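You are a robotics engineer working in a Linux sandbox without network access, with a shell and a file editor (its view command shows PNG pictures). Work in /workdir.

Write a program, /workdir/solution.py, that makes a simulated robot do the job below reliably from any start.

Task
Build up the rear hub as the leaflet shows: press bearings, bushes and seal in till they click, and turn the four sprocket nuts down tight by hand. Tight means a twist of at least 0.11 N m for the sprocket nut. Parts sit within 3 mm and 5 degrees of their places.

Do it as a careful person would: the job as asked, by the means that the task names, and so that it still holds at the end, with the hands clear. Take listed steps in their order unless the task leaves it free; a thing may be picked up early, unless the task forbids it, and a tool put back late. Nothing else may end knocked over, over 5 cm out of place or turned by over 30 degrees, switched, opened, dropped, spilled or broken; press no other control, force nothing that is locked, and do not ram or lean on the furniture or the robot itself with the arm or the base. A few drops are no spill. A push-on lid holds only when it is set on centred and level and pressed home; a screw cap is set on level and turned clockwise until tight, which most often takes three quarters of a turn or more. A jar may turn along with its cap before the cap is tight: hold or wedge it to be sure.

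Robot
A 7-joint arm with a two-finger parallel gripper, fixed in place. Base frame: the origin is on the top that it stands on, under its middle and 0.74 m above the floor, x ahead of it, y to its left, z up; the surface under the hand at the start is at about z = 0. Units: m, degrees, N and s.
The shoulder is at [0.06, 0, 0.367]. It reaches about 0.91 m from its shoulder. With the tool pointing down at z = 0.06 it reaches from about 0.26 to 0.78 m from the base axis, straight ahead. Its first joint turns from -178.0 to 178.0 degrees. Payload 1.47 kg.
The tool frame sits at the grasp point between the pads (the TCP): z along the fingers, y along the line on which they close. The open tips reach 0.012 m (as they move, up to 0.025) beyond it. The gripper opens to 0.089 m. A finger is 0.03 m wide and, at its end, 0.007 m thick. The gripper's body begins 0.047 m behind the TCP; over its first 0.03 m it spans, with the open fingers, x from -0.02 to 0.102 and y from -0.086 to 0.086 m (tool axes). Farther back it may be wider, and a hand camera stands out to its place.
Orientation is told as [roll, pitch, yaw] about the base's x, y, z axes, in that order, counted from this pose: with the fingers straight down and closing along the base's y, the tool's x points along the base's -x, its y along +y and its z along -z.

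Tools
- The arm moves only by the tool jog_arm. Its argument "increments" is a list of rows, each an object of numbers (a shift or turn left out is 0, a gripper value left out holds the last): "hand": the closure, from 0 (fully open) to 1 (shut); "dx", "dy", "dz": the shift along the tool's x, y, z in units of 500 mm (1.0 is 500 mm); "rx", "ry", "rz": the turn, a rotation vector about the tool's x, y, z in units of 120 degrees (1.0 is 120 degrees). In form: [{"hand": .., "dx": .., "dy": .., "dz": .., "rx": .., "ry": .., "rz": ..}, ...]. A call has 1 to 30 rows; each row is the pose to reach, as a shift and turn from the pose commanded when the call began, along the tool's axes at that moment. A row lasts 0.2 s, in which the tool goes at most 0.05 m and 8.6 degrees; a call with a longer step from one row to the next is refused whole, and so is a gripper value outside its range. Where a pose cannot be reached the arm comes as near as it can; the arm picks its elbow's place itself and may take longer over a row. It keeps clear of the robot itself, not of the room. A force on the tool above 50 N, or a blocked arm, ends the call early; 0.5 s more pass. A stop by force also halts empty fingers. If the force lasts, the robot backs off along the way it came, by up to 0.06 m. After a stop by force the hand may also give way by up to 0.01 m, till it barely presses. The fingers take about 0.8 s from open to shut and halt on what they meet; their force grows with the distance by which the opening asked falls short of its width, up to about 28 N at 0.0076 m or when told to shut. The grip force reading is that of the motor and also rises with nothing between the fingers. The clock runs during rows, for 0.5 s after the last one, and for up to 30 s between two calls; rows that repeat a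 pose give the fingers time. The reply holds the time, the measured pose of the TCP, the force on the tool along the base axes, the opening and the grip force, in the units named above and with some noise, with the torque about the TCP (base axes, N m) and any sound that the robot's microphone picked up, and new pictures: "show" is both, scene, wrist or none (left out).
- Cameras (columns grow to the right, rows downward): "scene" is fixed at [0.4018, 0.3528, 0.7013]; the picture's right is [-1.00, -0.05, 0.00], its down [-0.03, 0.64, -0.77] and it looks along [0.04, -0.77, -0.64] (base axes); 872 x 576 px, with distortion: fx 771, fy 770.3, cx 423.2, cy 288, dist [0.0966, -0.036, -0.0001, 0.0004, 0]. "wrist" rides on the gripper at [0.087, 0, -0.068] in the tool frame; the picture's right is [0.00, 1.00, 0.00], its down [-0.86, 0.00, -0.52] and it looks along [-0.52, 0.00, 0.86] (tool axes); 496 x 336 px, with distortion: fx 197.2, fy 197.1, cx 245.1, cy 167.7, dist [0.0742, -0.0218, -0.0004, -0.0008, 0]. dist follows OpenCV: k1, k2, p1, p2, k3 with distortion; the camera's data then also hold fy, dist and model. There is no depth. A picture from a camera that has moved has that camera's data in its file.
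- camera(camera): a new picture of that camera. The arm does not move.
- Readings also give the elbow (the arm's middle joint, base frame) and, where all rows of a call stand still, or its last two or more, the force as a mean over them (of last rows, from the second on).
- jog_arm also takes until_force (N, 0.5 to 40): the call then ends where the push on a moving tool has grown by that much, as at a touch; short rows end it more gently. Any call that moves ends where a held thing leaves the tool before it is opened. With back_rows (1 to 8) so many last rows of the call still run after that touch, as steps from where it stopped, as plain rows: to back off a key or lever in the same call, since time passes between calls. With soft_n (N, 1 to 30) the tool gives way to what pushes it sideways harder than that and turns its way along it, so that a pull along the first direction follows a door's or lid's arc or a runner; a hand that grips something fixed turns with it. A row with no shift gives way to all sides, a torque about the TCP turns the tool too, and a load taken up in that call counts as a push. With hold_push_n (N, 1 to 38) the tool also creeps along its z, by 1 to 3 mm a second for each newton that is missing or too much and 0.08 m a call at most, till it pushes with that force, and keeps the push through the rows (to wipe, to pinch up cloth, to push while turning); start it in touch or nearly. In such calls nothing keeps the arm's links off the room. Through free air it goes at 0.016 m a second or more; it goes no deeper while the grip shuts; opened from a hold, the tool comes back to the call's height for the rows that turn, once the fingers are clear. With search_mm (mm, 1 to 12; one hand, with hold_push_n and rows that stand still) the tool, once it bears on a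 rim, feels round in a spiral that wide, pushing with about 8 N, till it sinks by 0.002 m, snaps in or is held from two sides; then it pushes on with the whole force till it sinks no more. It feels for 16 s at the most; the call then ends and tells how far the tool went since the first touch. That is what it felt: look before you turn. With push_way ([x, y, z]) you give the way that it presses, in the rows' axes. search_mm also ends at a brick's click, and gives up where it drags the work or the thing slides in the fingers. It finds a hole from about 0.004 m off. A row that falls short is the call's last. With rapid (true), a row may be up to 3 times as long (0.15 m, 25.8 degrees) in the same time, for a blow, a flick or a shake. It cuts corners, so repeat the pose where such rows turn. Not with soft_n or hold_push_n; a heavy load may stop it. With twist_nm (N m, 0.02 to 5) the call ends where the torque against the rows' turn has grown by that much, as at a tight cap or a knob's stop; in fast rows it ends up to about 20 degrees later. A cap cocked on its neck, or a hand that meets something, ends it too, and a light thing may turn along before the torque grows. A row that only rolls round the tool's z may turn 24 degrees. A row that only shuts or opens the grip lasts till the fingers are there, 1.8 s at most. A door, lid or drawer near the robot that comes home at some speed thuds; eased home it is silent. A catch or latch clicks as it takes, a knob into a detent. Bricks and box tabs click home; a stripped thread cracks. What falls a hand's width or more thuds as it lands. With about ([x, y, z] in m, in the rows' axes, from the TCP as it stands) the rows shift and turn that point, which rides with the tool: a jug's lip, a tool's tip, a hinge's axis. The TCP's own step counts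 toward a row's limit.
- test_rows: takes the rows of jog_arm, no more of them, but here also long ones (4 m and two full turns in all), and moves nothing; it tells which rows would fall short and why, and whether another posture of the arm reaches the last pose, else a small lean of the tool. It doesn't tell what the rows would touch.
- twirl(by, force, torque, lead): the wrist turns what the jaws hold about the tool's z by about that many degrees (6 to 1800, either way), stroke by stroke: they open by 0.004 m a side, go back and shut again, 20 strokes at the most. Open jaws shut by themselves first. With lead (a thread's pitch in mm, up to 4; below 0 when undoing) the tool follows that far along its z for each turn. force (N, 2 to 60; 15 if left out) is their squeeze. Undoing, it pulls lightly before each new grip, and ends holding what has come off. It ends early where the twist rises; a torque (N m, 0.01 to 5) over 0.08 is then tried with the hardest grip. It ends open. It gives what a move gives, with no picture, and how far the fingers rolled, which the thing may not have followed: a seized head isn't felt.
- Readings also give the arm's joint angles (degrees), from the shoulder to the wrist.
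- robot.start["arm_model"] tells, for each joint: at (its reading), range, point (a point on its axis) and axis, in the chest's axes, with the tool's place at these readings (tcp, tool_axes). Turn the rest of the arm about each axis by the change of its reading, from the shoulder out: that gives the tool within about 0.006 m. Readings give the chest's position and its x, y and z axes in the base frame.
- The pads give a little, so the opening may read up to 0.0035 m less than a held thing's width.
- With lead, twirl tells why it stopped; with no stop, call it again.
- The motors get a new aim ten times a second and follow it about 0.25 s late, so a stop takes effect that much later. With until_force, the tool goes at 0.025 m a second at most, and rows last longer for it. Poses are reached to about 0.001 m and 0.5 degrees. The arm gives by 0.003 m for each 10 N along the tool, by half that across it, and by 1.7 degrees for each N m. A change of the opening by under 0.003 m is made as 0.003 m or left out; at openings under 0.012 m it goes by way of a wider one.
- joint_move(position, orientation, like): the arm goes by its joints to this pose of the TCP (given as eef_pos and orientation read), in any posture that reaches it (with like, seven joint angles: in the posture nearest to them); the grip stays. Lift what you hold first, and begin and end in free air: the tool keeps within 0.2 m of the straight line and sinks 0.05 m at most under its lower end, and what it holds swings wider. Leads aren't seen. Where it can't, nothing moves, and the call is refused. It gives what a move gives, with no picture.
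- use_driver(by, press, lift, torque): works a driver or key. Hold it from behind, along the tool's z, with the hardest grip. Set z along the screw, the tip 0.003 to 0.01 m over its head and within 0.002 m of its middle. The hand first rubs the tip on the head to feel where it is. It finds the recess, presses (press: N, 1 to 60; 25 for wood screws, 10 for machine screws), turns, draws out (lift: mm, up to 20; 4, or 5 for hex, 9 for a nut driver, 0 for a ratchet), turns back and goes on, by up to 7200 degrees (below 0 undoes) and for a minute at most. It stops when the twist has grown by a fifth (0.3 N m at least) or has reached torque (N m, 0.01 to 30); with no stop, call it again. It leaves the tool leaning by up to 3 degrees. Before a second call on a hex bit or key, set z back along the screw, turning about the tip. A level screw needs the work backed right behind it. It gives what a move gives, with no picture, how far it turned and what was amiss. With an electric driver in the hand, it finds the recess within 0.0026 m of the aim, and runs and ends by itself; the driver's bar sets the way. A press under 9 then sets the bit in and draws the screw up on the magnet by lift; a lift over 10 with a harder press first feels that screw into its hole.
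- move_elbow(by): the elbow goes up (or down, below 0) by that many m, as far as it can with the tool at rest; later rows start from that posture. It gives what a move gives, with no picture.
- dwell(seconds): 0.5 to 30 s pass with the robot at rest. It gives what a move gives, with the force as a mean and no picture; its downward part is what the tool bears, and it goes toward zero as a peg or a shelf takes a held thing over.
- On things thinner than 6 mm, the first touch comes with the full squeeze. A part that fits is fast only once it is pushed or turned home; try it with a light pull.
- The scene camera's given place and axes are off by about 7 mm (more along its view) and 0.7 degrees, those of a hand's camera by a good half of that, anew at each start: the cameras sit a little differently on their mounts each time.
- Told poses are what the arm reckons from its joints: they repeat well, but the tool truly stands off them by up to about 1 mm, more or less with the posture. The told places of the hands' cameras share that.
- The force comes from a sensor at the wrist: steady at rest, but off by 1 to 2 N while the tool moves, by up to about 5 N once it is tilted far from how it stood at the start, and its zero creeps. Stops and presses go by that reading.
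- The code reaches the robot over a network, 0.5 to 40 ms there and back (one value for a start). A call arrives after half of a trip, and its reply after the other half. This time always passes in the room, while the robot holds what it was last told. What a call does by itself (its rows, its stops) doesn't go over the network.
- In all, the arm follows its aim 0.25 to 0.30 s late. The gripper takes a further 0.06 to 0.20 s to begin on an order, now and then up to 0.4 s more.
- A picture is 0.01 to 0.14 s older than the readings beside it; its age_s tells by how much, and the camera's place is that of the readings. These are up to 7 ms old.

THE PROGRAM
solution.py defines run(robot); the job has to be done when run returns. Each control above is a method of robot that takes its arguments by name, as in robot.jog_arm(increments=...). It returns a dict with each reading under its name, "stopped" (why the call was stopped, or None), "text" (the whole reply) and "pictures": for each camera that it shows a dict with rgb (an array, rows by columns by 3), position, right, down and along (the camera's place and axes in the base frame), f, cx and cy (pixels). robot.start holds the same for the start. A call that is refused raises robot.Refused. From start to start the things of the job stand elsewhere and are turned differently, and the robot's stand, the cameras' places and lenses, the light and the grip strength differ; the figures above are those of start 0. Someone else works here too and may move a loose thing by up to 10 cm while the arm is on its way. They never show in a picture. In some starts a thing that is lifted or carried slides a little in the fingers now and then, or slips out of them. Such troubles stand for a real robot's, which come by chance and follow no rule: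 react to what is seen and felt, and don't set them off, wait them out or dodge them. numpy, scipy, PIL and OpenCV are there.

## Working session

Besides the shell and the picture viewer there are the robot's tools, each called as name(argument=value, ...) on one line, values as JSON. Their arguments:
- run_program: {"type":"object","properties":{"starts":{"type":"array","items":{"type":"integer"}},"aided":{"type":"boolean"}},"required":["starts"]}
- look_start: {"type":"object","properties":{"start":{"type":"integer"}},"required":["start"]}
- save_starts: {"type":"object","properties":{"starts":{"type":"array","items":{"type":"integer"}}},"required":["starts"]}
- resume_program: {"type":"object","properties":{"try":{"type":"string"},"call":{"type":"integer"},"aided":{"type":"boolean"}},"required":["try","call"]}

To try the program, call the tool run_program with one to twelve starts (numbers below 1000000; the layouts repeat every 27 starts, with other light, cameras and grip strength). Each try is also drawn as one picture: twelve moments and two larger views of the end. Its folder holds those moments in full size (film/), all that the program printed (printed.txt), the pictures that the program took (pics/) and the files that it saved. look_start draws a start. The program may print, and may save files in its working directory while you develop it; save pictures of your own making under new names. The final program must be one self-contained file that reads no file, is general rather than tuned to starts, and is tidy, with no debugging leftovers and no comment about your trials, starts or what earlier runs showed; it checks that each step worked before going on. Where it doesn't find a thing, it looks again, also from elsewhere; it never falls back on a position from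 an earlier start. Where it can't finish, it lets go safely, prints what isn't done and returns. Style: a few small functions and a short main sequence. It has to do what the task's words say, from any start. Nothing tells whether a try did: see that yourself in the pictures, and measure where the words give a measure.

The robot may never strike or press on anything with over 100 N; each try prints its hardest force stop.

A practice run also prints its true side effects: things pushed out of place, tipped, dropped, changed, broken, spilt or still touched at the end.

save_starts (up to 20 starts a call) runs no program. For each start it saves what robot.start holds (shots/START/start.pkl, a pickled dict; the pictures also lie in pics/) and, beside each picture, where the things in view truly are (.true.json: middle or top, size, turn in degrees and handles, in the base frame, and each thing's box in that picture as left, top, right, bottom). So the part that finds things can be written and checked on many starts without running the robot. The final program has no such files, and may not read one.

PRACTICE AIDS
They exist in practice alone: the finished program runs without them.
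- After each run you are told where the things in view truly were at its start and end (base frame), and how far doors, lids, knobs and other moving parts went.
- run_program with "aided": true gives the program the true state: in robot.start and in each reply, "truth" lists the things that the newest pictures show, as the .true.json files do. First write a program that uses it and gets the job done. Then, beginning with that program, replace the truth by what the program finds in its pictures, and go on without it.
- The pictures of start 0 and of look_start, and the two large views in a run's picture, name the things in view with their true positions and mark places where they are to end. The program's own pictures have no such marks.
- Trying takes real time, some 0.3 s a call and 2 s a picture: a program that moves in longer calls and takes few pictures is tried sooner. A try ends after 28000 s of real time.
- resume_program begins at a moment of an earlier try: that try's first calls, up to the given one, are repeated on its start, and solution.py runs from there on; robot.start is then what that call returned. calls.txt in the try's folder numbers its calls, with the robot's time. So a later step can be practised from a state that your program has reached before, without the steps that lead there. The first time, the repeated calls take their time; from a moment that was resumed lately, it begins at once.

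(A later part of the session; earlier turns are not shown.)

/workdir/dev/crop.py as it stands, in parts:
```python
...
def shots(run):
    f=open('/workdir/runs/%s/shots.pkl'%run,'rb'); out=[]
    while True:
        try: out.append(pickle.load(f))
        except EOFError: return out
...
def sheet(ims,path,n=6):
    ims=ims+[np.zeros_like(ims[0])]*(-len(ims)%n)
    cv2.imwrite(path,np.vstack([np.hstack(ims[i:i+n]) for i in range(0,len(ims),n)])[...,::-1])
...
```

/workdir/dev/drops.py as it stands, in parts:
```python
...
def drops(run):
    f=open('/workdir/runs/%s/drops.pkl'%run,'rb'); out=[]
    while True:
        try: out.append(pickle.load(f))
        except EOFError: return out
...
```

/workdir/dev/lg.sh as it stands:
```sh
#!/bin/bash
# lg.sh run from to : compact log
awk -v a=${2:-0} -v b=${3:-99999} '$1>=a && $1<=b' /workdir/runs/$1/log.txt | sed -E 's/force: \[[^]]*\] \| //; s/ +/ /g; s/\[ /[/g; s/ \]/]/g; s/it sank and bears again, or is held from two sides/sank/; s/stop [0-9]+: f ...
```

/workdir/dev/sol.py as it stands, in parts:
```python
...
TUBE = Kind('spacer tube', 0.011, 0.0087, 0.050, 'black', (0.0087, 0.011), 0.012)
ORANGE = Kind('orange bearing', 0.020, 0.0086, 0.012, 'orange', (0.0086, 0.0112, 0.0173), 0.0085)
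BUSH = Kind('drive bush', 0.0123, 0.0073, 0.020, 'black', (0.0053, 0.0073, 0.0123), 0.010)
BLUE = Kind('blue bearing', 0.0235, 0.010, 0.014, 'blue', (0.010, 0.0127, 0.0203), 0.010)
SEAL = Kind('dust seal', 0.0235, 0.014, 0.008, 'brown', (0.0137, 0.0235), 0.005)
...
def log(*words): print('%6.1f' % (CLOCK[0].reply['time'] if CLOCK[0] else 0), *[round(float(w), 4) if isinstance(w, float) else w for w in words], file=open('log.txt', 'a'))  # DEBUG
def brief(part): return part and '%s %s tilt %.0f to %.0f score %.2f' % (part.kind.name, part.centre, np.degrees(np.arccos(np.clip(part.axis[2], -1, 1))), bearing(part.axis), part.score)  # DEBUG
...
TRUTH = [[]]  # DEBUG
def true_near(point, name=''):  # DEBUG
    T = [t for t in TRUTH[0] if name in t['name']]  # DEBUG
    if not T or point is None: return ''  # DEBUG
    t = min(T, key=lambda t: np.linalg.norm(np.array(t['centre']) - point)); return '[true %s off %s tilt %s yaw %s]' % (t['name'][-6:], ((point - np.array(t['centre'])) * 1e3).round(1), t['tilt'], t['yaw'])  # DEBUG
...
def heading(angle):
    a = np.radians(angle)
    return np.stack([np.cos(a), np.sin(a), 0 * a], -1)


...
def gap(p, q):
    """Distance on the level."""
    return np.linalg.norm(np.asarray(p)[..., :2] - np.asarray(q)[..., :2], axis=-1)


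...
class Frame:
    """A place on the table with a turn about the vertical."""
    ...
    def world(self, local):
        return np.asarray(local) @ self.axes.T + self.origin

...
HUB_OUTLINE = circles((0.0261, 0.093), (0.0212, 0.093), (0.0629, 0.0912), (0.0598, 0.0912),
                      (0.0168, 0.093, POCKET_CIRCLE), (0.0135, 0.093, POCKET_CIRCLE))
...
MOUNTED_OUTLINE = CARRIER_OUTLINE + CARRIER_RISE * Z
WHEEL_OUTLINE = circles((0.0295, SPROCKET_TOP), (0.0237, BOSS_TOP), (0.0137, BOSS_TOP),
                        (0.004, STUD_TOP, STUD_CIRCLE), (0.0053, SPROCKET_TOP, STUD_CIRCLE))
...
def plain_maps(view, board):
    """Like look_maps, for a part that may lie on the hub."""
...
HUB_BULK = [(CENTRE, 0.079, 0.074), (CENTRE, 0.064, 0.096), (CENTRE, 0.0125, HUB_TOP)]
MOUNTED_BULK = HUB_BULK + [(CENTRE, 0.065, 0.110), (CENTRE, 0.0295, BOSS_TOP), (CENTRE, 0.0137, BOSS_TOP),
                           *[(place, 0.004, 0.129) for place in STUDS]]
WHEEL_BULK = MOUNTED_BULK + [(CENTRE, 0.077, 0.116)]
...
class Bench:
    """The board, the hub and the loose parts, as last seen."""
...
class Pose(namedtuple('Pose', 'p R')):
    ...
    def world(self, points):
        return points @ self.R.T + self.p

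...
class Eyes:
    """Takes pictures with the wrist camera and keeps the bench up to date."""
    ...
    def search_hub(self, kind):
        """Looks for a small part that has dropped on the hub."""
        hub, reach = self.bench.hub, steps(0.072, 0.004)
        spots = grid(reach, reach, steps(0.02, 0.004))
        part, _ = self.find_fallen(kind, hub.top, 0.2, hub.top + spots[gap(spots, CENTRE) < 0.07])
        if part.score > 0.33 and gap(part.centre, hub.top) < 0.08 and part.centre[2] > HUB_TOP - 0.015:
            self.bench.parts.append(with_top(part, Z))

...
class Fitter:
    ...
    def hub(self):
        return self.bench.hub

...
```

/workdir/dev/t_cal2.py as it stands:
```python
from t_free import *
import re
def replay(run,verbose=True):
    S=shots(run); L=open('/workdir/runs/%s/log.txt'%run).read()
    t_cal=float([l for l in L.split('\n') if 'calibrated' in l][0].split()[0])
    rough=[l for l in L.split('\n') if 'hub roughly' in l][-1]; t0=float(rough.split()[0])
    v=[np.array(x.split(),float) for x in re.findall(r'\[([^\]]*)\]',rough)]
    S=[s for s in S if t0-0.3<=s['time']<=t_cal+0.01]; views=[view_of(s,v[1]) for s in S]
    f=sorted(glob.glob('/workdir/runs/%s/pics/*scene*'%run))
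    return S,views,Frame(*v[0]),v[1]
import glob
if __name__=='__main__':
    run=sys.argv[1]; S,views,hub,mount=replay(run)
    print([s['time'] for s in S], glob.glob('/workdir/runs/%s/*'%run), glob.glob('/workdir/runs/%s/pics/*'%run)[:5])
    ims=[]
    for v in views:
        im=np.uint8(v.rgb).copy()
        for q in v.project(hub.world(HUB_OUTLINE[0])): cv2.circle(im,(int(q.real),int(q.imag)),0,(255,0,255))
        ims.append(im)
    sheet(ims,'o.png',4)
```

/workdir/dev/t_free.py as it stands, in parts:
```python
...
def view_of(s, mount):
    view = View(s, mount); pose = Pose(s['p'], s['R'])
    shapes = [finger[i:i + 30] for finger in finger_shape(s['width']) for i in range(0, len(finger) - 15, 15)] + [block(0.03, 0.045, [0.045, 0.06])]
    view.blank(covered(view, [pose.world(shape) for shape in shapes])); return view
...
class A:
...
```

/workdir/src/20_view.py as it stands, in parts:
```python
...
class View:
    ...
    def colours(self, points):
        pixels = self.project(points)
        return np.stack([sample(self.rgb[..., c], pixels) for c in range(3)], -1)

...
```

```bash
cd /workdir; W=170 dev/lg.sh 032_start76 75 175 | grep -v -E '^ *[0-9.]+ +(sprocket nut|drive bush|dust|spacer|orange|axle)'; grep -h refused runs/0{23,28,30,31,32}_*/log.txt | sed -E 's/^ *[0-9.]+ refused //; s/; nothing moved//' | sort -u | python -c "
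import sys,re,numpy as np
np.set_printoptions(precision=2,suppress=True,linewidth=200); seen=set()
for l in sys.stdin:
    v=[np.array(x.split(),float) for x in re.findall(r'\[([^\]]*)\]',l)]
    k=tuple((v[1]/8).round())
    if k in seen: continue
    seen.add(k); print(l[:22],v[0],'r %.2f'%np.hypot(v[0][0]-.06,v[0][1]),v[1].round())"
```

```text
 78.2 entered carrier [-0.541 -0.012 6.8] force: [-0.1, -0.3, -5.9]
 80.8 mounted carrier [-0.941 -0.112 -1.9] force: [0.0, -0.2, -5.7]
 92.5 touch off -1.9751 F
 102.7 touch off -2.1751 F
 103.6 == 7 blue bearing call 89
 103.6 grasp [0. 0. 0.02] facing -0.0 tilt 0.0 0.06 None
 110.2 refit 1 blue bearing [0.51 -0.4694 0.025] tilt 0 to 0 score 0.39 [0. -0.9 0.] [true earing off [0. -0.4 -0.] tilt 0 yaw -44.0]
 115.4 closed short 0.0005 w 0.046 27.7 [0.0, -0.1, -0.3]
 119.1 confirm rear hub 0.5904 [-0.2129 -1.2201 0.4071] yaw 33.6208 [true ar hub off [-0.8 -1.5 -56.] tilt 0 yaw -57.0]
 125.2 lowered blue bearing sunk 2.5619 force: [-0.3, -0.2, -1.2]
 127.2 on, short -0.8619 F
 134.8 touch off 17.9249 F
 135.9 press 6 0.1299 F
 141.5 closed short 0.0007 w 0.046 27.7 [-1.2, 2.2, 0.7]
 143.0 AGAIN the blue bearing went in askew
 147.0 posture [-51.088 3.3613 0.0007 144.7084 -0.0011 31.9288 89.9973] [-39.6 3.4 -11.5 144.8 1.5 31.8 88.7] None
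 148.1 posture [-51.0879 19.4081 0.0009 144.451 0.0001 16.1392 89.996] [-46. 14.4 -5.1 143.9 2.4 22.3 88.] the force on the tool passed its limit at 50 N (the readings ar
 148.1 AGAIN the arm was stopped on its way
 151.4 posture [-51.0879 19.4081 0.0009 144.451 0.0001 16.1392 89.996] [-50. 15.2 -1.3 144.1 0.8 20.1 89.6] the force on the tool passed its limit at 50 N (the readings a
 151.4 AGAIN the arm was stopped on its way
 154.0 posture [-51.0879 19.4081 0.0009 144.451 0.0001 16.1392 89.996] [-50.1 16.7 -1.8 143.9 2.8 18.2 87.5] the force on the tool passed its limit at 50 N (the readings 
 154.0 AGAIN the arm was stopped on its way
 157.2 posture [-51.0879 19.4081 0.0009 144.451 0.0001 16.1392 89.996] [-48.2 15.4 -2.6 144.6 1.7 20.3 88.8] the force on the tool passed its limit at 50 N (the readings 
 157.2 AGAIN the arm was stopped on its way
 160.5 stood down blue bearing [0.3066 -0.3054 0.025] tilt 0 to -180 score 1.00 short 0.0422 w 0.046
 163.0 grasp [0. 0. 0.02] facing -45.0 tilt 0.0 0.06 None
 166.8 refit 1 blue bearing [0.3129 -0.2834 0.025] tilt 0 to 0 score 0.47 [6.3 22. 0.] [true earing off [-0.1 25.6 -43.] tilt 41 yaw -140.0]
 166.8 grasp [0. 0. 0.02] facing -75.0 tilt 0.0 0.06 None
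 172.1 refit 1 None None [true earing off [-0.1 25.6 -43.] tilt 41 yaw -140.0]
 172.1 AGAIN the blue bearing is not where it was
 173.8 refused it found no way there; nothing moved [0.0922 -0.1567 0.2146] [-78.405 -53.6317 -0.0011 175.0353 -0.003 68.5916 -0.0056]
 173.8 refused it found no way there; nothing moved [0.0922 -0.1567 0.2146] [-78.405 -53.6317 -0.0011 175.0353 -0.003 68.5916 -0.0056]
 174.9 refused it found no way there; nothing moved [0.0922 -0.1567 0.2146] [-78.405 -53.6317 -0.0011 175.0353 -0.003 68.5916 -0.0056]
it found no way there  [ 0.04 -0.2   0.25] r 0.20 [-81. -41.  -0. 164. -15.  72. 140.]
it found no way there  [ 0.04 -0.2   0.32] r 0.20 [-80. -45.  -0. 155. -14.  85. 138.]
it found no way there  [ 0.06 -0.19  0.21] r 0.19 [-89. -42.  -0. 170.  -0.  62.  -0.]
it found no way there  [ 0.06 -0.19  0.25] r 0.19 [-89. -46.  -0. 166.  -0.  70.  -0.]
it found no way there  [ 0.06 -0.19  0.32] r 0.19 [-89. -50.  -0. 156.  -0.  84.  -0.]
it found no way there  [ 0.09 -0.24  0.32] r 0.24 [-84. -49.   0. 157.   0.  72.  -0.]
it found no way there  [ 0.09 -0.17  0.21] r 0.17 [-80. -51.  -0. 174.  -0.  67.  -0.]
it found no way there  [ 0.09 -0.17  0.25] r 0.17 [-80. -54.  -0. 169.  -0.  75.  -0.]
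it found no way there  [ 0.09 -0.17  0.32] r 0.17 [-80. -57.  -0. 159.  -0.  88.  -0.]
it found no way there  [ 0.09 -0.16  0.21] r 0.16 [-78. -54.  -0. 175.  -0.  69.  -0.]
it found no way there  [ 0.09 -0.16  0.25] r 0.16 [-78. -57.  -0. 170.  -0.  77.  -0.]
it found no way there  [ 0.1  -0.16  0.22] r 0.17 [-75. -37.  -0. 167.  -0.  70.   0.]
it found no way there  [ 0.1  -0.16  0.25] r 0.17 [-75. -41.  -0. 163.  -0.  78.   0.]
it found no way there  [ 0.1  -0.16  0.32] r 0.17 [-75. -45.  -0. 153.  -0.  92.   0.]
it found no way there  [ 0.11 -0.15  0.21] r 0.15 [-73. -56.  -0. 176.  -0.  70.  -0.]
it found no way there  [ 0.11 -0.15  0.25] r 0.15 [-73. -59.  -0. 171.  -0.  78.  -0.]
it found no way there  [ 0.11 -0.15  0.32] r 0.15 [-73. -60.  -0. 160.  -0.  90.  -0.]
it found no way there  [ 0.12 -0.19  0.19] r 0.20 [-73. -37.  -0. 171.  -0.  56.  -0.]
it found no way there  [ 0.12 -0.19  0.25] r 0.20 [-73. -45.  -0. 165.  -0.  70.  -0.]
it found no way there  [ 0.12 -0.19  0.32] r 0.20 [-73. -49.  -0. 155.  -0.  83.  -0.]
it found no way there  [ 0.12 -0.15  0.21] r 0.16 [-67. -54.  -0. 175.  -0.  69.  -0.]
it found no way there  [ 0.12 -0.15  0.25] r 0.16 [-67. -57.  -0. 170.  -0.  77.  -0.]
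it found no way there  [ 0.12 -0.15  0.32] r 0.16 [-67. -59.  -0. 160.  -0.  89.  -0.]
it found no way there  [ 0.13 -0.23  0.32] r 0.24 [-73. -49.  -0. 157.  -0.  72.  -0.]
it found no way there  [ 0.15 -0.28  0.25] r 0.29 [-73. -40.  -0. 167.   0.  43.  -0.]
it found no way there  [ 0.15 -0.28  0.32] r 0.29 [-73. -46.  -0. 158.   0.  58.  -0.]
it found no way there  [ 0.17 -0.23  0.32] r 0.26 [-65. -44.  -0. 155.   0.  69.  -0.]
it found no way there  [ 0.17 -0.23  0.32] r 0.26 [-65. -44.  -0. 155.   0.  69.  -0.]
it found no way there  [ 0.19 -0.2   0.32] r 0.24 [-57. -48.  -0. 156.  -0.  71.  -0.]
it found no way there  [ 0.2  -0.35  0.12] r 0.38 [ -99.   31.    4.  126.   51.   71. -158.]
it found no way there  [ 0.2  -0.35  0.16] r 0.38 [ -99.   25.    3.  128.   50.   75. -155.]
it found no way there  [ 0.2  -0.35  0.2 ] r 0.38 [ -99.   19.    3.  129.   49.   78. -151.]
it found no way there  [ 0.2  -0.35  0.25] r 0.38 [-100.   12.    3.  128.   48.   83. -146.]
it found no way there  [ 0.21 -0.34  0.32] r 0.37 [-66. -42.  -0. 168.   2.  18.  -3.]
it found no way there  [ 0.21 -0.38  0.12] r 0.40 [ -97.   34.    4.  121.   51.   72. -156.]
it found no way there  [ 0.21 -0.38  0.16] r 0.40 [ -97.   28.    4.  123.   50.   75. -153.]
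it found no way there  [ 0.21 -0.38  0.2 ] r 0.40 [ -97.   22.    3.  124.   50.   79. -149.]
it found no way there  [ 0.22 -0.37  0.12] r 0.40 [-67.  29.   0. 113.   0.  67.   0.]
it found no way there  [ 0.22 -0.37  0.16] r 0.40 [-67.  25.   0. 113.   0.  73.   0.]
it found no way there  [ 0.22 -0.36  0.12] r 0.39 [ -95.   33.    4.  124.   51.   72. -157.]
it found no way there  [ 0.23 -0.34  0.12] r 0.38 [ -91.   28.    4.  128.   51.   67. -156.]
it found no way there  [ 0.23 -0.34  0.16] r 0.38 [ -91.   22.    3.  129.   49.   70. -152.]
it found no way there  [ 0.25 -0.37  0.12] r 0.41 [-63.  31.  -0. 111.  -0.  68.  -0.]
it found no way there  [ 0.29 -0.16  0.27] r 0.28 [-57. -51.  -0. 175.  50.  50. -97.]
it found no way there  [ 0.29 -0.16  0.32] r 0.28 [-59. -57.  -0. 170.  44.  59. -90.]
it found no way there  [ 0.33 -0.29  0.07] r 0.39 [-18.  41.  -4. 120. -52.  68. 161.]
it found no way there  [ 0.36 -0.47  0.07] r 0.56 [ -85.   42.   16.  117.  100.   37. -156.]
it found no way there  [ 0.36 -0.47  0.12] r 0.56 [ -81.   33.   12.  121.   98.   40. -149.]
it found no way there  [ 0.36 -0.47  0.16] r 0.56 [ -78.   27.    9.  123.   95.   41. -142.]
it found no way there  [ 0.36 -0.47  0.2 ] r 0.56 [ -76.   21.    7.  125.   91.   42. -136.]
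it found no way there  [ 0.36 -0.47  0.25] r 0.56 [ -74.   14.    5.  126.   86.   43. -128.]
it found no way there  [ 0.44 -0.03  0.12] r 0.38 [ -35.   31.    4.  126.   51.   71. -158.]
it found no way there  [ 0.44 -0.03  0.16] r 0.38 [ -35.   25.    3.  128.   50.   75. -155.]
it found no way there  [ 0.44 -0.38  0.07] r 0.54 [ -74.   42.   14.  120.  102.   45. -161.]
it found no way there  [ 0.44 -0.38  0.12] r 0.54 [ -70.   33.   11.  124.  101.   47. -155.]
it found no way there  [ 0.44 -0.22  0.25] r 0.44 [-30.  10.  -0. 168.  -0. -58.  -0.]
it found no way there  [ 0.5  -0.12  0.12] r 0.46 [-15.  38.  -0.  98.  -0.  74.  -0.]
it found no way there  [ 0.5  -0.12  0.16] r 0.46 [-15.  34.  -0.  97.  -0.  79.  -0.]
it found no way there  [ 0.56 -0.07  0.12] r 0.50 [ -8.  47.   0. 146.   0. -73.  -0.]
it found no way there  [ 0.56 -0.07  0.16] r 0.50 [ -8.  37.   0. 151.   0. -68.  -0.]
it found no way there  [ 0.56 -0.07  0.2 ] r 0.50 [ -8.  28.   0. 154.   0. -62.  -0.]
it found no way there  [ 0.56 -0.07  0.25] r 0.50 [ -8.  15.  -0. 157.   0. -52.  -0.]
it found no way there  [ 0.56 -0.07  0.32] r 0.50 [ -8.  -2.  -0. 159.   0. -37.  -0.]
it found no way there  [0.1  0.2  0.26] r 0.21 [120. -43.  -1. 169. -37.  77. 132.]
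it found no way there  [0.1  0.2  0.32] r 0.21 [122. -49.   0. 162. -34.  89. 126.]
it found no way there  [0.45 0.06 0.12] r 0.39 [ 38.  32.  -4. 124. -52.  71. 157.]
it found no way there  [0.45 0.06 0.16] r 0.39 [ 38.  26.  -3. 126. -51.  75. 154.]
it found no way there  [0.45 0.06 0.12] r 0.39 [ 36.  29.  -4. 127. -51.  67. 155.]
it found no way there  [0.49 0.37 0.07] r 0.57 [  12.   45.   16.  115.  101.   42. -159.]
it found no way there  [0.49 0.37 0.12] r 0.57 [  16.   36.   12.  120.  100.   45. -153.]
it found no way there  [0.49 0.37 0.16] r 0.57 [  19.   29.   10.  122.   98.   46. -147.]
it found no way there  [0.49 0.37 0.2 ] r 0.57 [  20.   23.    8.  124.   95.   46. -141.]
it found no way there  [0.49 0.37 0.25] r 0.57 [  22.   16.    6.  125.   91.   47. -133.]
it found no way there  [0.49 0.37 0.32] r 0.57 [  24.    7.    3.  125.   84.   48. -122.]
it found no way there  [0.49 0.37 0.07] r 0.56 [  14.   43.   16.  116.   99.   37. -155.]
it found no way there  [0.49 0.37 0.12] r 0.56 [  18.   34.   12.  120.   97.   39. -148.]
it found no way there  [0.49 0.37 0.16] r 0.56 [  20.   27.    9.  122.   94.   41. -142.]
it found no way there  [0.49 0.37 0.2 ] r 0.56 [  22.   21.    7.  124.   91.   42. -135.]
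it found no way there  [0.49 0.37 0.25] r 0.56 [  24.   15.    5.  125.   85.   43. -127.]
```

```bash
cd /workdir; grep -h -E "askew|touch off ([4-9]|[1-9][0-9])\." runs/0{23,28,30}_*/log.txt | cut -c1-100; cd dev; python - <<'EOF'
from t_cal2 import *
ims=[]
for run,ts in (('032_start74',(163,171,177,180)),('032_start79',(227,243)),('032_start69',(120,130))):
    line=[l for l in open('/workdir/runs/%s/log.txt'%run) if 'calibrated' in l][0]
    old=[np.array(x.split(),float) for x in re.findall(r'\[([^\]]*)\]',line)]
    S=shots(run)
    for t in ts:
        s=min(S,key=lambda s:abs(s['time']-t)); v=view_of(s,old[2]); m=plain_maps(v,Frame(*old[1]))
        ims+=[np.uint8(v.rgb),np.uint8(np.repeat((m['gold']*127+127)[...,None],3,2))]
        if run.endswith('74'):
            T=[t for t in s['truth'] if 'gold' in t['name']][0]
            print(v.colours(np.array(T['centre'])+.05*heading(np.arange(0,360,60))).round().tolist(), v.colours(Frame(*old[1]).world(np.array([[-.12,0,.018],[-.12,-.1,.018],[.12,.1,.018]]))).round().tolist())
sheet(ims,'o.png',4)
EOF
```

```text
 746.8 touch off 5.9097 force: [0.2, 0.2, 0.5] | stop 8: force
 124.9 touch off 11.6 force: [0.4, -0.3, 0.7] | stop 4: force
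 133.7 AGAIN the orange bearing went in askew
 427.4 touch off 18.4 force: [-0.3, 0.4, 0.8] | stop 10: force
 435.2 AGAIN the blue bearing went in askew
 531.9 touch off 5.4825 force: [0.2, -0.1, -0.2] | stop 16: force
[[255.0, 255.0, 223.0], [255.0, 248.0, 163.0], [252.0, 224.0, 142.0], [254.0, 230.0, 149.0], [255.0, 255.0, 223.0], [255.0, 255.0, 255.0]] [[201.0, 175.0, 119.0], [203.0, 178.0, 134.0], [255.0, 242.0, 183.0]]
[[210.0, 187.0, 120.0], [195.0, 170.0, 97.0], [171.0, 149.0, 90.0], [53.0, 48.0, 36.0], [198.0, 173.0, 103.0], [210.0, 187.0, 122.0]] [[152.0, 131.0, 88.0], [191.0, 166.0, 125.0], [255.0, 231.0, 176.0]]
[[255.0, 255.0, 236.0], [254.0, 254.0, 246.0], [250.0, 221.0, 139.0], [216.0, 191.0, 117.0], [228.0, 203.0, 135.0], [255.0, 255.0, 175.0]] [[198.0, 175.0, 115.0], [162.0, 146.0, 116.0], [255.0, 255.0, 205.0]]
[[255.0, 252.0, 174.0], [255.0, 255.0, 226.0], [254.0, 254.0, 243.0], [255.0, 255.0, 255.0], [255.0, 255.0, 205.0], [255.0, 237.0, 162.0]] [[190.0, 161.0, 115.0], [181.0, 158.0, 118.0], [0.0, 0.0, 0.0]]
```

View /workdir/dev/o.png

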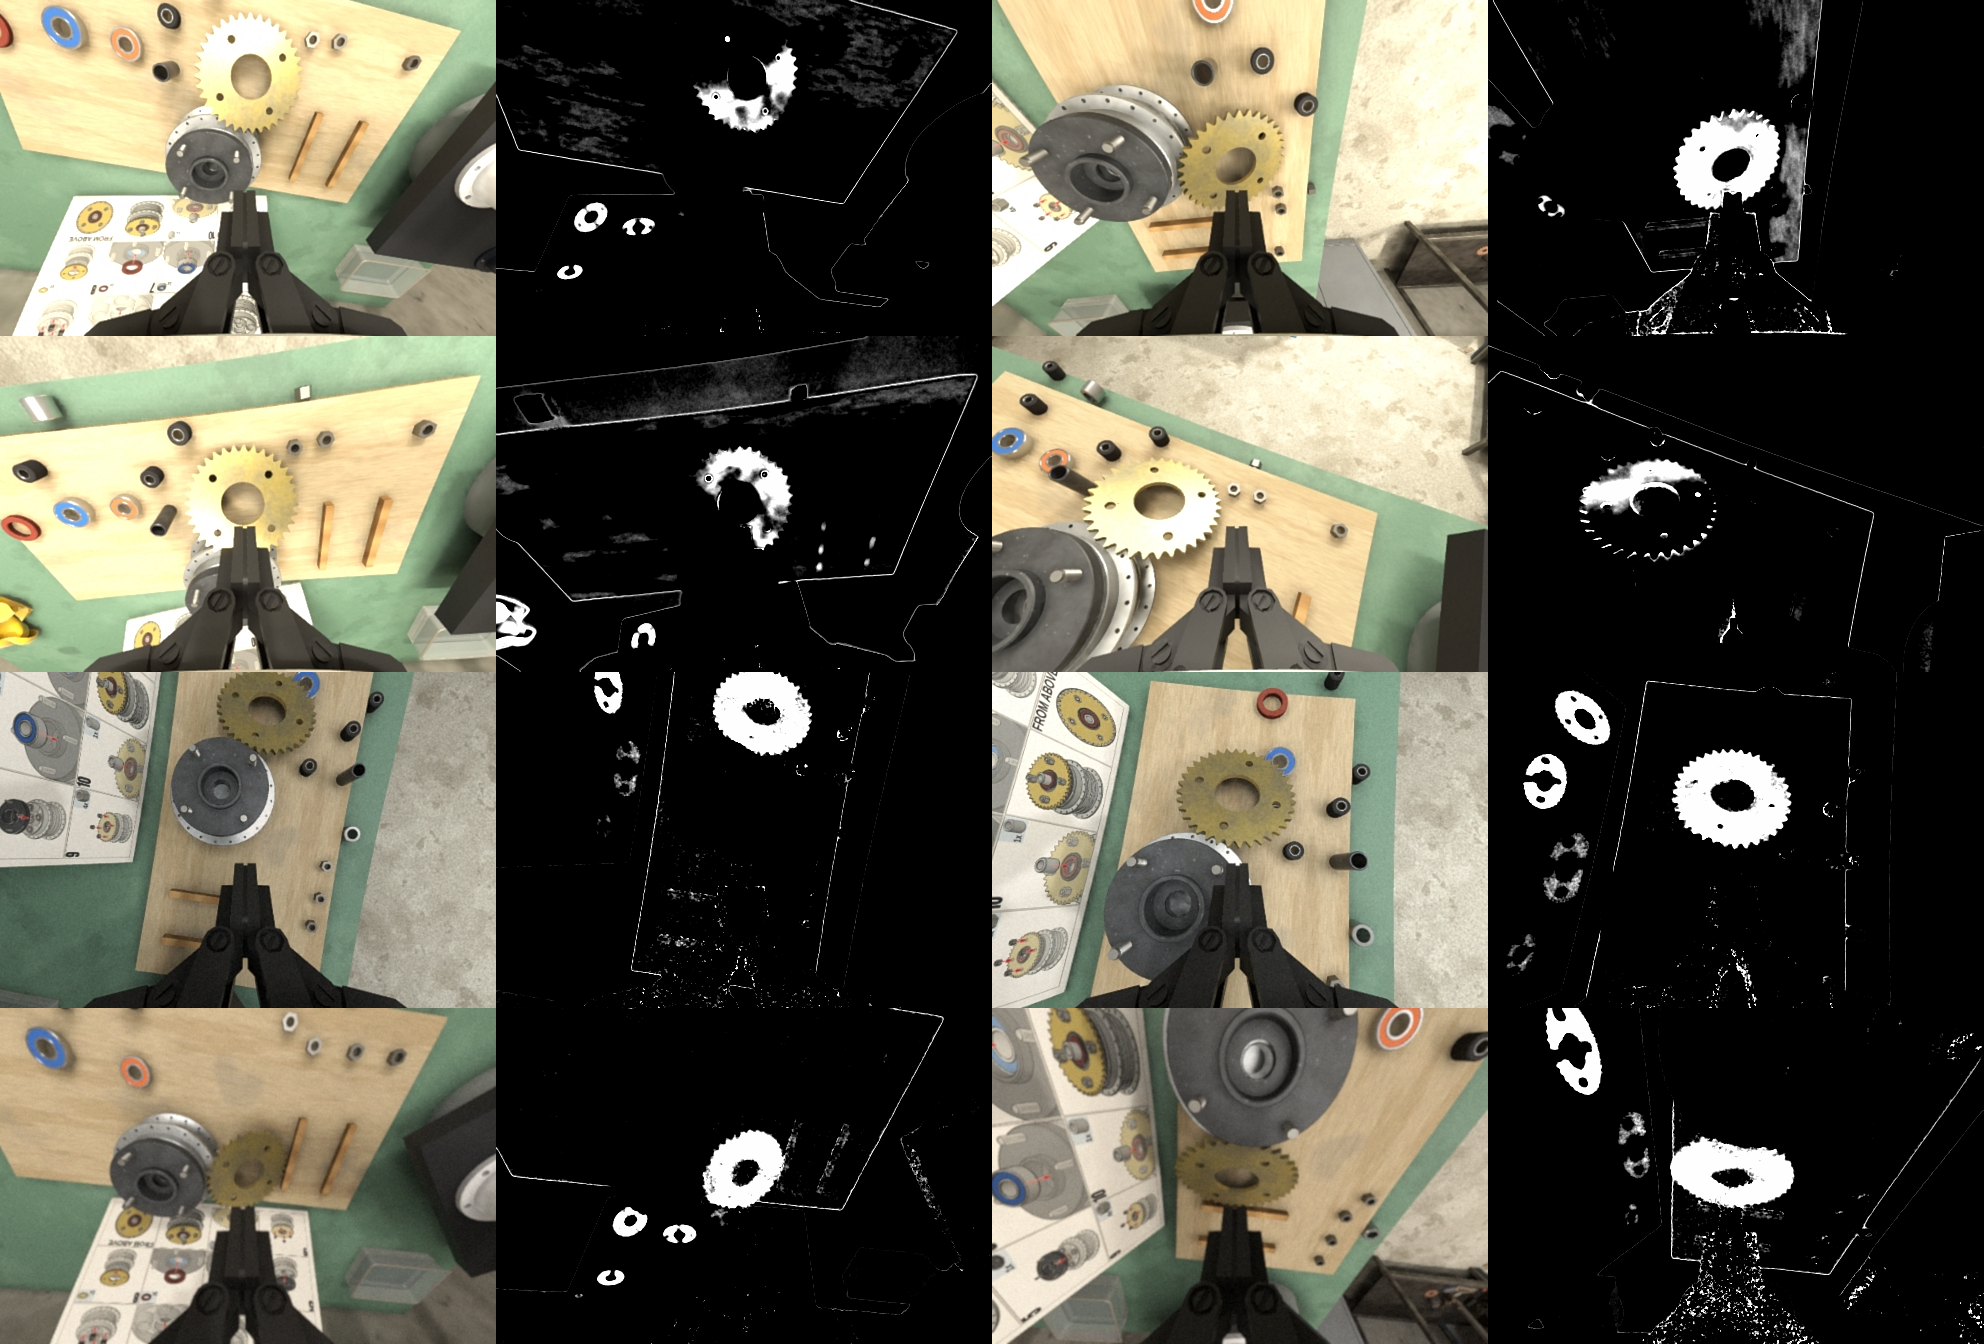

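```bash
cd /workdir; for f in $(grep -l -E "askew|touch off ([4-9]|[1-9][0-9])\." runs/0{23,28,30}_*/log.txt); do echo $f; grep -B5 -A4 -E "touch off ([4-9]|[1-9][0-9])\." $f | sed -E 's/ +/ /g' | cut -c1-210; done; grep -h -A2 -E "lowered (blue|orange)" runs/0{28,30}_*/log.txt | grep -E "lowered|short" | sed -E 's/ +/ /g; s/force: \[[^]]*\]//; s/it sank.*/sank/' | cut -c1-100 | awk '/lowered/{printf "\n%s %s:",$3,$6} !/lowered/{printf " | %s %s",$2,$4}'
```

```text
runs/023_start0/log.txt
 673.0 lowered sprocket nut sunk 2.7175 force: [-0.1, -0.8, 0.3] | stop 12: force
 674.4 on, short 1.7825 force: [-0.1, -0.3, 0.8] | stop 4: force
 678.1 searched, short 1.7825 [-0.1803 -0.0562] force: [1.2, -1.0, 1.0] | went: [-0.0003, 0.0002, 0.0] | stop 2: it sank and bears again, or is held from two sides
 678.1 confirm hub 0.6313 [0.1053 0.5099 0.202 ] yaw -22.3169 [true ar hub off [ 0.7 0.1 -56. ] tilt 0 yaw -112.0]
 741.4 twirl 0.1318 [-45.6 19.8 -21.3 124.2 13.3 37.6 0.2] [0.0, -0.02, 0.01] force: [-0.1, 0.0, 0.7] | fingers rolled: 910.0 | strokes: 6 | stopped: the grip shut on nothing
 746.8 touch off 5.9097 force: [0.2, 0.2, 0.5] | stop 8: force
 747.6 == 12 sprocket nut call 339
 747.6 grasp [0. 0. 0.025] facing 0.0 tilt 0.0 0.0314 None
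 755.0 refit 1 sprocket nut [ 0.5959 -0.4746 0.0235] tilt 0 to 0 score 0.96 [0.2 0.2 0. ] [true et nut off [ 0.9 -0.6 -0.5] tilt 0 yaw -40.0]
 760.0 closed short 0.001 w 0.0196 28.0 [0.1, 0.2, 0.5]
runs/030_start42/log.txt
 102.4 refit 1 orange bearing [ 0.3852 -0.4261 0.024 ] tilt 0 to 0 score 0.36 [-0.5 -0.5 0. ] [true earing off [ 0.2 -1.1 0. ] tilt 0 yaw -156.0]
 107.8 closed short 0.0004 w 0.0399 28.2 [-0.1, -0.2, 0.2]
 111.5 confirm hub 0.7704 [ 0.0251 -0.0266 -0.0325] yaw 38.5365 [true ar hub off [ 0.1 -0.4 -56. ] tilt 0 yaw -51.0]
 117.6 lowered orange bearing sunk 2.3034 force: [0.5, 0.1, 0.6]
 119.2 on, short 1.1966 force: [1.3, -0.2, 0.7] | stop 5: force
 124.9 touch off 11.6 force: [0.4, -0.3, 0.7] | stop 4: force
 126.1 press 6 0.1045 force: [-0.1, 0.0, 0.8] | stop 4: force
 132.1 closed short 0.001 w 0.0399 28.1 [0.1, 2.5, 0.9]
 133.7 AGAIN the orange bearing went in askew
 139.1 stood down orange bearing [ 0.2602 -0.3359 0.024 ] tilt 0 to -180 score 1.00 short 0.0051 w 0.0399
--
 401.8 refit 1 blue bearing [ 0.4511 -0.5083 0.025 ] tilt 0 to 0 score 0.40 [-0.5 -0.2 0. ] [true earing off [ 0.1 -0.3 -0. ] tilt 0 yaw 105.0]
 407.1 closed short 0.0003 w 0.046 27.6 [0.2, 0.1, 0.3]
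 412.3 confirm hub 0.7318 [-0.6354 0.0447 -0.0434] yaw 38.5863 [true ar hub off [ -1.3 -0.8 -56. ] tilt 0 yaw -51.0]
 418.6 lowered blue bearing sunk 2.4868 force: [0.2, 0.7, 0.4] | stop 12: force
 420.2 on, short 1.2132 force: [0.5, 0.8, 0.3] | stop 5: force
 427.4 touch off 18.4 force: [-0.3, 0.4, 0.8] | stop 10: force
 428.5 press 6 0.1303 force: [-0.1, -0.1, 0.2] | stop 3: force
 433.6 closed short 0.0004 w 0.046 27.8 [0.2, 2.8, 0.8]
 435.2 AGAIN the blue bearing went in askew
 442.2 stood down blue bearing [ 0.3866 -0.4641 0.025 ] tilt 0 to 180 score 1.00 short 0.0055 w 0.046
runs/030_start45/log.txt
 504.5 refit 1 dust seal [ 0.2717 -0.3552 0.022 ] tilt 0 to 0 score 0.68 [2. 0.1 0. ] [true t seal off [ 0.7 -1.2 0. ] tilt 0 yaw -106.0]
 509.8 closed short 0.0008 w 0.0408 2.9 [0.5, -1.3, 1.3]
 514.5 confirm hub 0.7246 [ 0.034 -0.0184 -0.1547] yaw 47.0628 [true ar hub off [ -1.3 0.5 -56. ] tilt 0 yaw -43.0]
 521.9 lowered dust seal sunk 2.2333 force: [0.6, -0.1, 1.1]
 523.6 on, short -0.8333 force: [0.6, -0.8, 1.0] | stop 6: force
 531.9 touch off 5.4825 force: [0.2, -0.1, -0.2] | stop 16: force
 533.5 press 6 0.1216 force: [0.0, 0.5, 0.8] | stop 5: force
 536.1 HEARD snap
 536.1 press 34 0.1205 force: [-0.9, 1.0, 2.4] | heard: snap | stop 10: force
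 536.8 == 9 sprocket call 319

orange 1.8931: | on, 0.4069
blue 1.9791: | on, 2.2209 | searched, -0.4791
orange 2.1541: | on, 0.2459
blue 2.4868: | on, -0.6868
orange 1.8034: | on, 1.1966
blue 3.1791: | on, -0.7791
orange 2.6931: | on, 0.3069
blue 2.4927: | on, 1.0073
orange 0.4724: | searched, 0.4276
blue 3.2791: | on, -0.4791
orange 2.723: | on, 0.477
blue 2.6525: | on, -0.5525
orange 1.834: | on, 1.566 | searched, 0.366
blue 2.9791: | on, -0.6791
orange 2.274: | on, 0.226
blue 3.0132: | on, -0.7132
orange 1.5931: | on, 1.8069 | searched, 0.4069
blue 2.7927: | on, -0.6927
orange 3.074: | on, 0.126
blue 2.5394: | on, -0.6394
orange 2.634: | on, 0.166
blue 2.3791: | on, 1.1209
orange 0.474: | searched, 0.926
blue 1.6735: | on, -0.3735
orange 1.6931: | on, 0.0069
blue 2.4791: | on, 0.8209
orange 1.5238: | on, 1.5762 | searched, 0.3762
orange 2.134: | on, 0.666
blue 2.4791: | on, -0.5791
orange 2.3034: | on, 1.1966
orange 2.244: | on, 0.356
blue 2.4868: | on, 1.2132
blue 2.7394: | on, -0.5394
orange 3.3035: | on, -0.0035
blue 2.8394: | on, -1.0394
orange 2.6238: | on, 0.3762
orange 1.7931: | on, 0.4069
blue 2.5791: | on, -0.4791
orange 2.9035: | on, 0.0965
blue 2.5602: | on, 1.3398 | searched, -0.6602
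orange 2.574: | on, 0.326
blue 2.8333: | on, -0.5333
orange 1.644: | on, 1.756 | searched, 0.456
blue 2.5132: | on, -0.7132
```

```bash
cd /workdir/dev; cat > t_false.py <<'EOF'
from t_cal2 import *
def setup(run):
    line=[l for l in open('/workdir/runs/%s/log.txt'%run) if 'calibrated' in l][0]
    old=[np.array(x.split(),float) for x in re.findall(r'\[([^\]]*)\]',line)]
    bench=Bench(Frame(*old[1])); bench.hub.frame=Frame(*old[0]); arm=A(); arm.bench=bench; eyes=Eyes(arm); eyes.mount=old[2]
    return bench,eyes
def job(a):
    run,t,state,kinds=a; bench,eyes=setup(run); S=[s for s in shots(run) if s['time']<=t+.1][-4:]
    bench.hub.bulk,bench.hub.outline=[(HUB_BULK,HUB_OUTLINE),(MOUNTED_BULK,MOUNTED_OUTLINE),(WHEEL_BULK,WHEEL_OUTLINE)][state]
    views=[view_of(s,eyes.mount) for s in S]; eyes.look_round=lambda *a: views; ff=eyes.find_fallen; out=[]
    TRUTH[0]=[t for s in S for t in s['truth']]
    for kind in kinds:
        got=[]; eyes.find_fallen=lambda *a: got.append(ff(*a)) or got[0]
        eyes.search_hub(kind); p=got[0][0]; out.append('%s %s gap %.0f %s'%(run,brief(p),gap(p.centre,bench.hub.top)*1e3,true_near(p.centre)))
    return '\n'.join(out)
if __name__=='__main__':
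    from multiprocessing import Pool
    tt=lambda run,i:shots(run)[drops(run)[i][2]-1]['time']
    J=[('032_start61',142.5,0,[ORANGE,TUBE]),('032_start61',308.1,0,[ORANGE,BUSH,TUBE]),('031_start59',tt('031_start59',0),0,[ORANGE,BUSH,TUBE]),
       ('032_start68',194.4,1,[BLUE,SEAL]),('032_start70',201.9,1,[BLUE,SEAL]),('031_start80',tt('031_start80',0),1,[BLUE,SEAL]),('031_start76',tt('031_start76',0),1,[BLUE,SEAL])]
    for l in Pool(2).imap(job,J): print(l,flush=True)
EOF
export OMP_NUM_THREADS=1; timeout 570 python t_false.py; W=170 ./lg.sh 032_start80 190 480 | grep -E 'fallen|retrieve|closed|AGAIN|stood|TEST|lost|lowered|searched|confirm rear'
```

```text
032_start61 orange bearing [ 0.4419 -0.3886  0.0955] tilt 72 to -83 score 0.11 gap 47 [true r tube off [-5.1 -4.6 -0.5] tilt 66 yaw -146.0]
032_start61 spacer tube [ 0.4472 -0.3844  0.0954] tilt 65 to 11 score 0.86 gap 48 [true r tube off [ 0.2 -0.4 -0.6] tilt 66 yaw -146.0]
032_start61 orange bearing [ 0.3687 -0.3307  0.0979] tilt 10 to 129 score 0.29 gap 48 [true earing off [ 0.7 -1.7 -1.1] tilt 6 yaw -26.0]
032_start61 drive bush [ 0.4169 -0.3068  0.0715] tilt 15 to -96 score -0.12 gap 45 [true r tube off [ 4.9 43.2 16.5] tilt 0 yaw -116.0]
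032_start61 spacer tube [ 0.3976 -0.2983  0.0706] tilt 34 to -29 score -0.40 gap 55 [true earing off [ 29.6  30.7 -28.4] tilt 6 yaw -26.0]
031_start59 orange bearing [0.5811 0.0745 0.0883] tilt 19 to -81 score 0.13 gap 44 [true ar hub off [ 35.1 -27.5  32.3] tilt 0 yaw -2.0]
031_start59 drive bush [0.4995 0.083  0.0819] tilt 67 to -40 score -0.37 gap 50 [true ar hub off [-46.5 -19.   25.9] tilt 0 yaw -2.0]
031_start59 spacer tube [0.4985 0.0768 0.0707] tilt 23 to 0 score -0.63 gap 54 [true ar hub off [-47.5 -25.2  14.7] tilt 0 yaw -2.0]
032_start68 blue bearing [0.5174 0.0298 0.1237] tilt 3 to -51 score 0.32 gap 23 [true earing off [-0.6 -0.2 -0.3] tilt 0 yaw 5.0]
032_start68 dust seal [0.4883 0.1303 0.1667] tilt 80 to -76 score 0.00 gap 89 [true arrier off [-38.7  79.3  64.7] tilt 0 yaw 21.0]
032_start70 blue bearing [ 0.5468 -0.2476  0.1204] tilt 18 to 22 score 0.35 gap 34 [true earing off [ 2.8 -0.6 -0.6] tilt 20 yaw -36.0]
032_start70 dust seal [ 0.463  -0.3368  0.1343] tilt 79 to -104 score 0.00 gap 92 [true arrier off [-50.  -71.8  32.3] tilt 0 yaw -48.0]
031_start80 blue bearing [ 0.6428 -0.0494  0.155 ] tilt 79 to -5 score 0.01 gap 98 [true et nut off [ 20.8 -59.4  33. ] tilt 90 yaw -104.0]
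031_start80 dust seal [ 0.5531 -0.0479  0.152 ] tilt 105 to 77 score 0.00 gap 92 [true et nut off [-68.9 -57.9  30. ] tilt 90 yaw -104.0]
031_start76 blue bearing [ 0.347  -0.278   0.1671] tilt 83 to -174 score 0.00 gap 93 [true rocket off [-84.  -44.   57.1] tilt 0 yaw -146.0]
031_start76 dust seal [ 0.484  -0.3128  0.1634] tilt 77 to -118 score 0.00 gap 97 [true rocket off [ 53.  -78.8  53.4] tilt 0 yaw -146.0]
 190.9 closed short 0.0008 w 0.042 5.0 [0.0, 0.1, 1.0]
 197.0 confirm rear hub 0.4813 [-0.1751 0.1913 -1.8421] yaw 2.5636 [true ar hub off [-1.8 -1. -56.] tilt 0 yaw -176.0]
 203.3 lowered dust seal sunk 2.4085 force: [0.1, -0.3, -0.1]
 205.2 AGAIN the dust seal does not go in
 211.8 stood down dust seal [0.5269 -0.1149 0.022] tilt 0 to 0 score 1.00 short -0.0007 w 0.0464
 221.9 closed short 0.0007 w 0.0415 4.7 [-0.2, -0.2, 0.5]
 226.8 confirm rear hub 0.4997 [0.1825 -1.22 1.269] yaw 3.8326 [true ar hub off [-1.6 -2.2 -56.] tilt 0 yaw -176.0]
 233.3 lowered dust seal sunk 2.7085 force: [0.3, -0.2, -0.4]
 249.8 confirm rear hub 0.596 [1.9987 1.0168 -0.0489] yaw 3.7836 [true ar hub off [0.4 -1.2 -56.] tilt 0 yaw -176.0]
 258.6 closed short 0.0005 w 0.0499 27.8 [-0.3, -0.3, 1.9]
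 273.1 searched [-1.5671 -0.1403 -2.1] went: [-0.0012, 0.0, -0.0084] | stop 2: sank
 308.1 closed short 0.0009 w 0.0197 27.7 [0.3, -0.2, -0.2]
 314.5 stood down sprocket nut [0.5269 -0.1299 0.0235] tilt 0 to 180 score 1.00 short 0.0 w 0.0197
 324.9 closed short 0.0005 w 0.0197 27.9 [0.0, -0.2, 0.0]
 328.9 TEST DROP [0.6201 0.0161 0.1956]
 330.8 AGAIN test drop
 396.2 fallen sprocket nut [0.6199 0.0143 0.1206] tilt 16 to -41 score 0.85 [true et nut off [0.9 -0.7 -0.4] tilt 16 yaw -47.0]
 396.2 retrieve [0.003 0. 0.025] tool [-0.1307 0.1143 -0.9848] 0.0314 5
 411.4 closed short 0.0004 w 0.0197 28.2 [0.3, -0.5, 0.1]
 417.4 stood down sprocket nut [0.5269 -0.1299 0.0235] tilt 0 to -0 score 1.00 short -0.0001 w 0.0197
 427.8 closed short 0.0004 w 0.0197 27.9 [0.1, -0.5, 0.4]
 433.9 confirm rear hub 0.6542 [-0.9434 0.104 0.1886] yaw 3.9723 [true ar hub off [-0.6 -1.1 -56.] tilt 0 yaw -176.0]
 440.2 lowered sprocket nut sunk 3.3918 force: [0.2, -0.2, -0.2]
 441.9 AGAIN the sprocket nut does not go in
 447.4 stood down sprocket nut [0.5269 -0.1299 0.0235] tilt 0 to 0 score 1.00 short -0.0001 w 0.0191
 457.5 closed short 0.0004 w 0.0191 27.5 [-0.3, -0.3, -0.3]
 463.6 confirm rear hub 0.6529 [-0.9281 -0.105 0.3483] yaw 4.3205 [true ar hub off [-1.5 -1.2 -56.] tilt 0 yaw -176.0]
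 469.8 lowered sprocket nut sunk 2.0962 F
 477.5 searched, short -2.1962 [-1.5 0.4] went: [-0.0017, 0.0004, -0.004] | stop 2: sank
 477.5 AGAIN the sprocket nut does not go in
```

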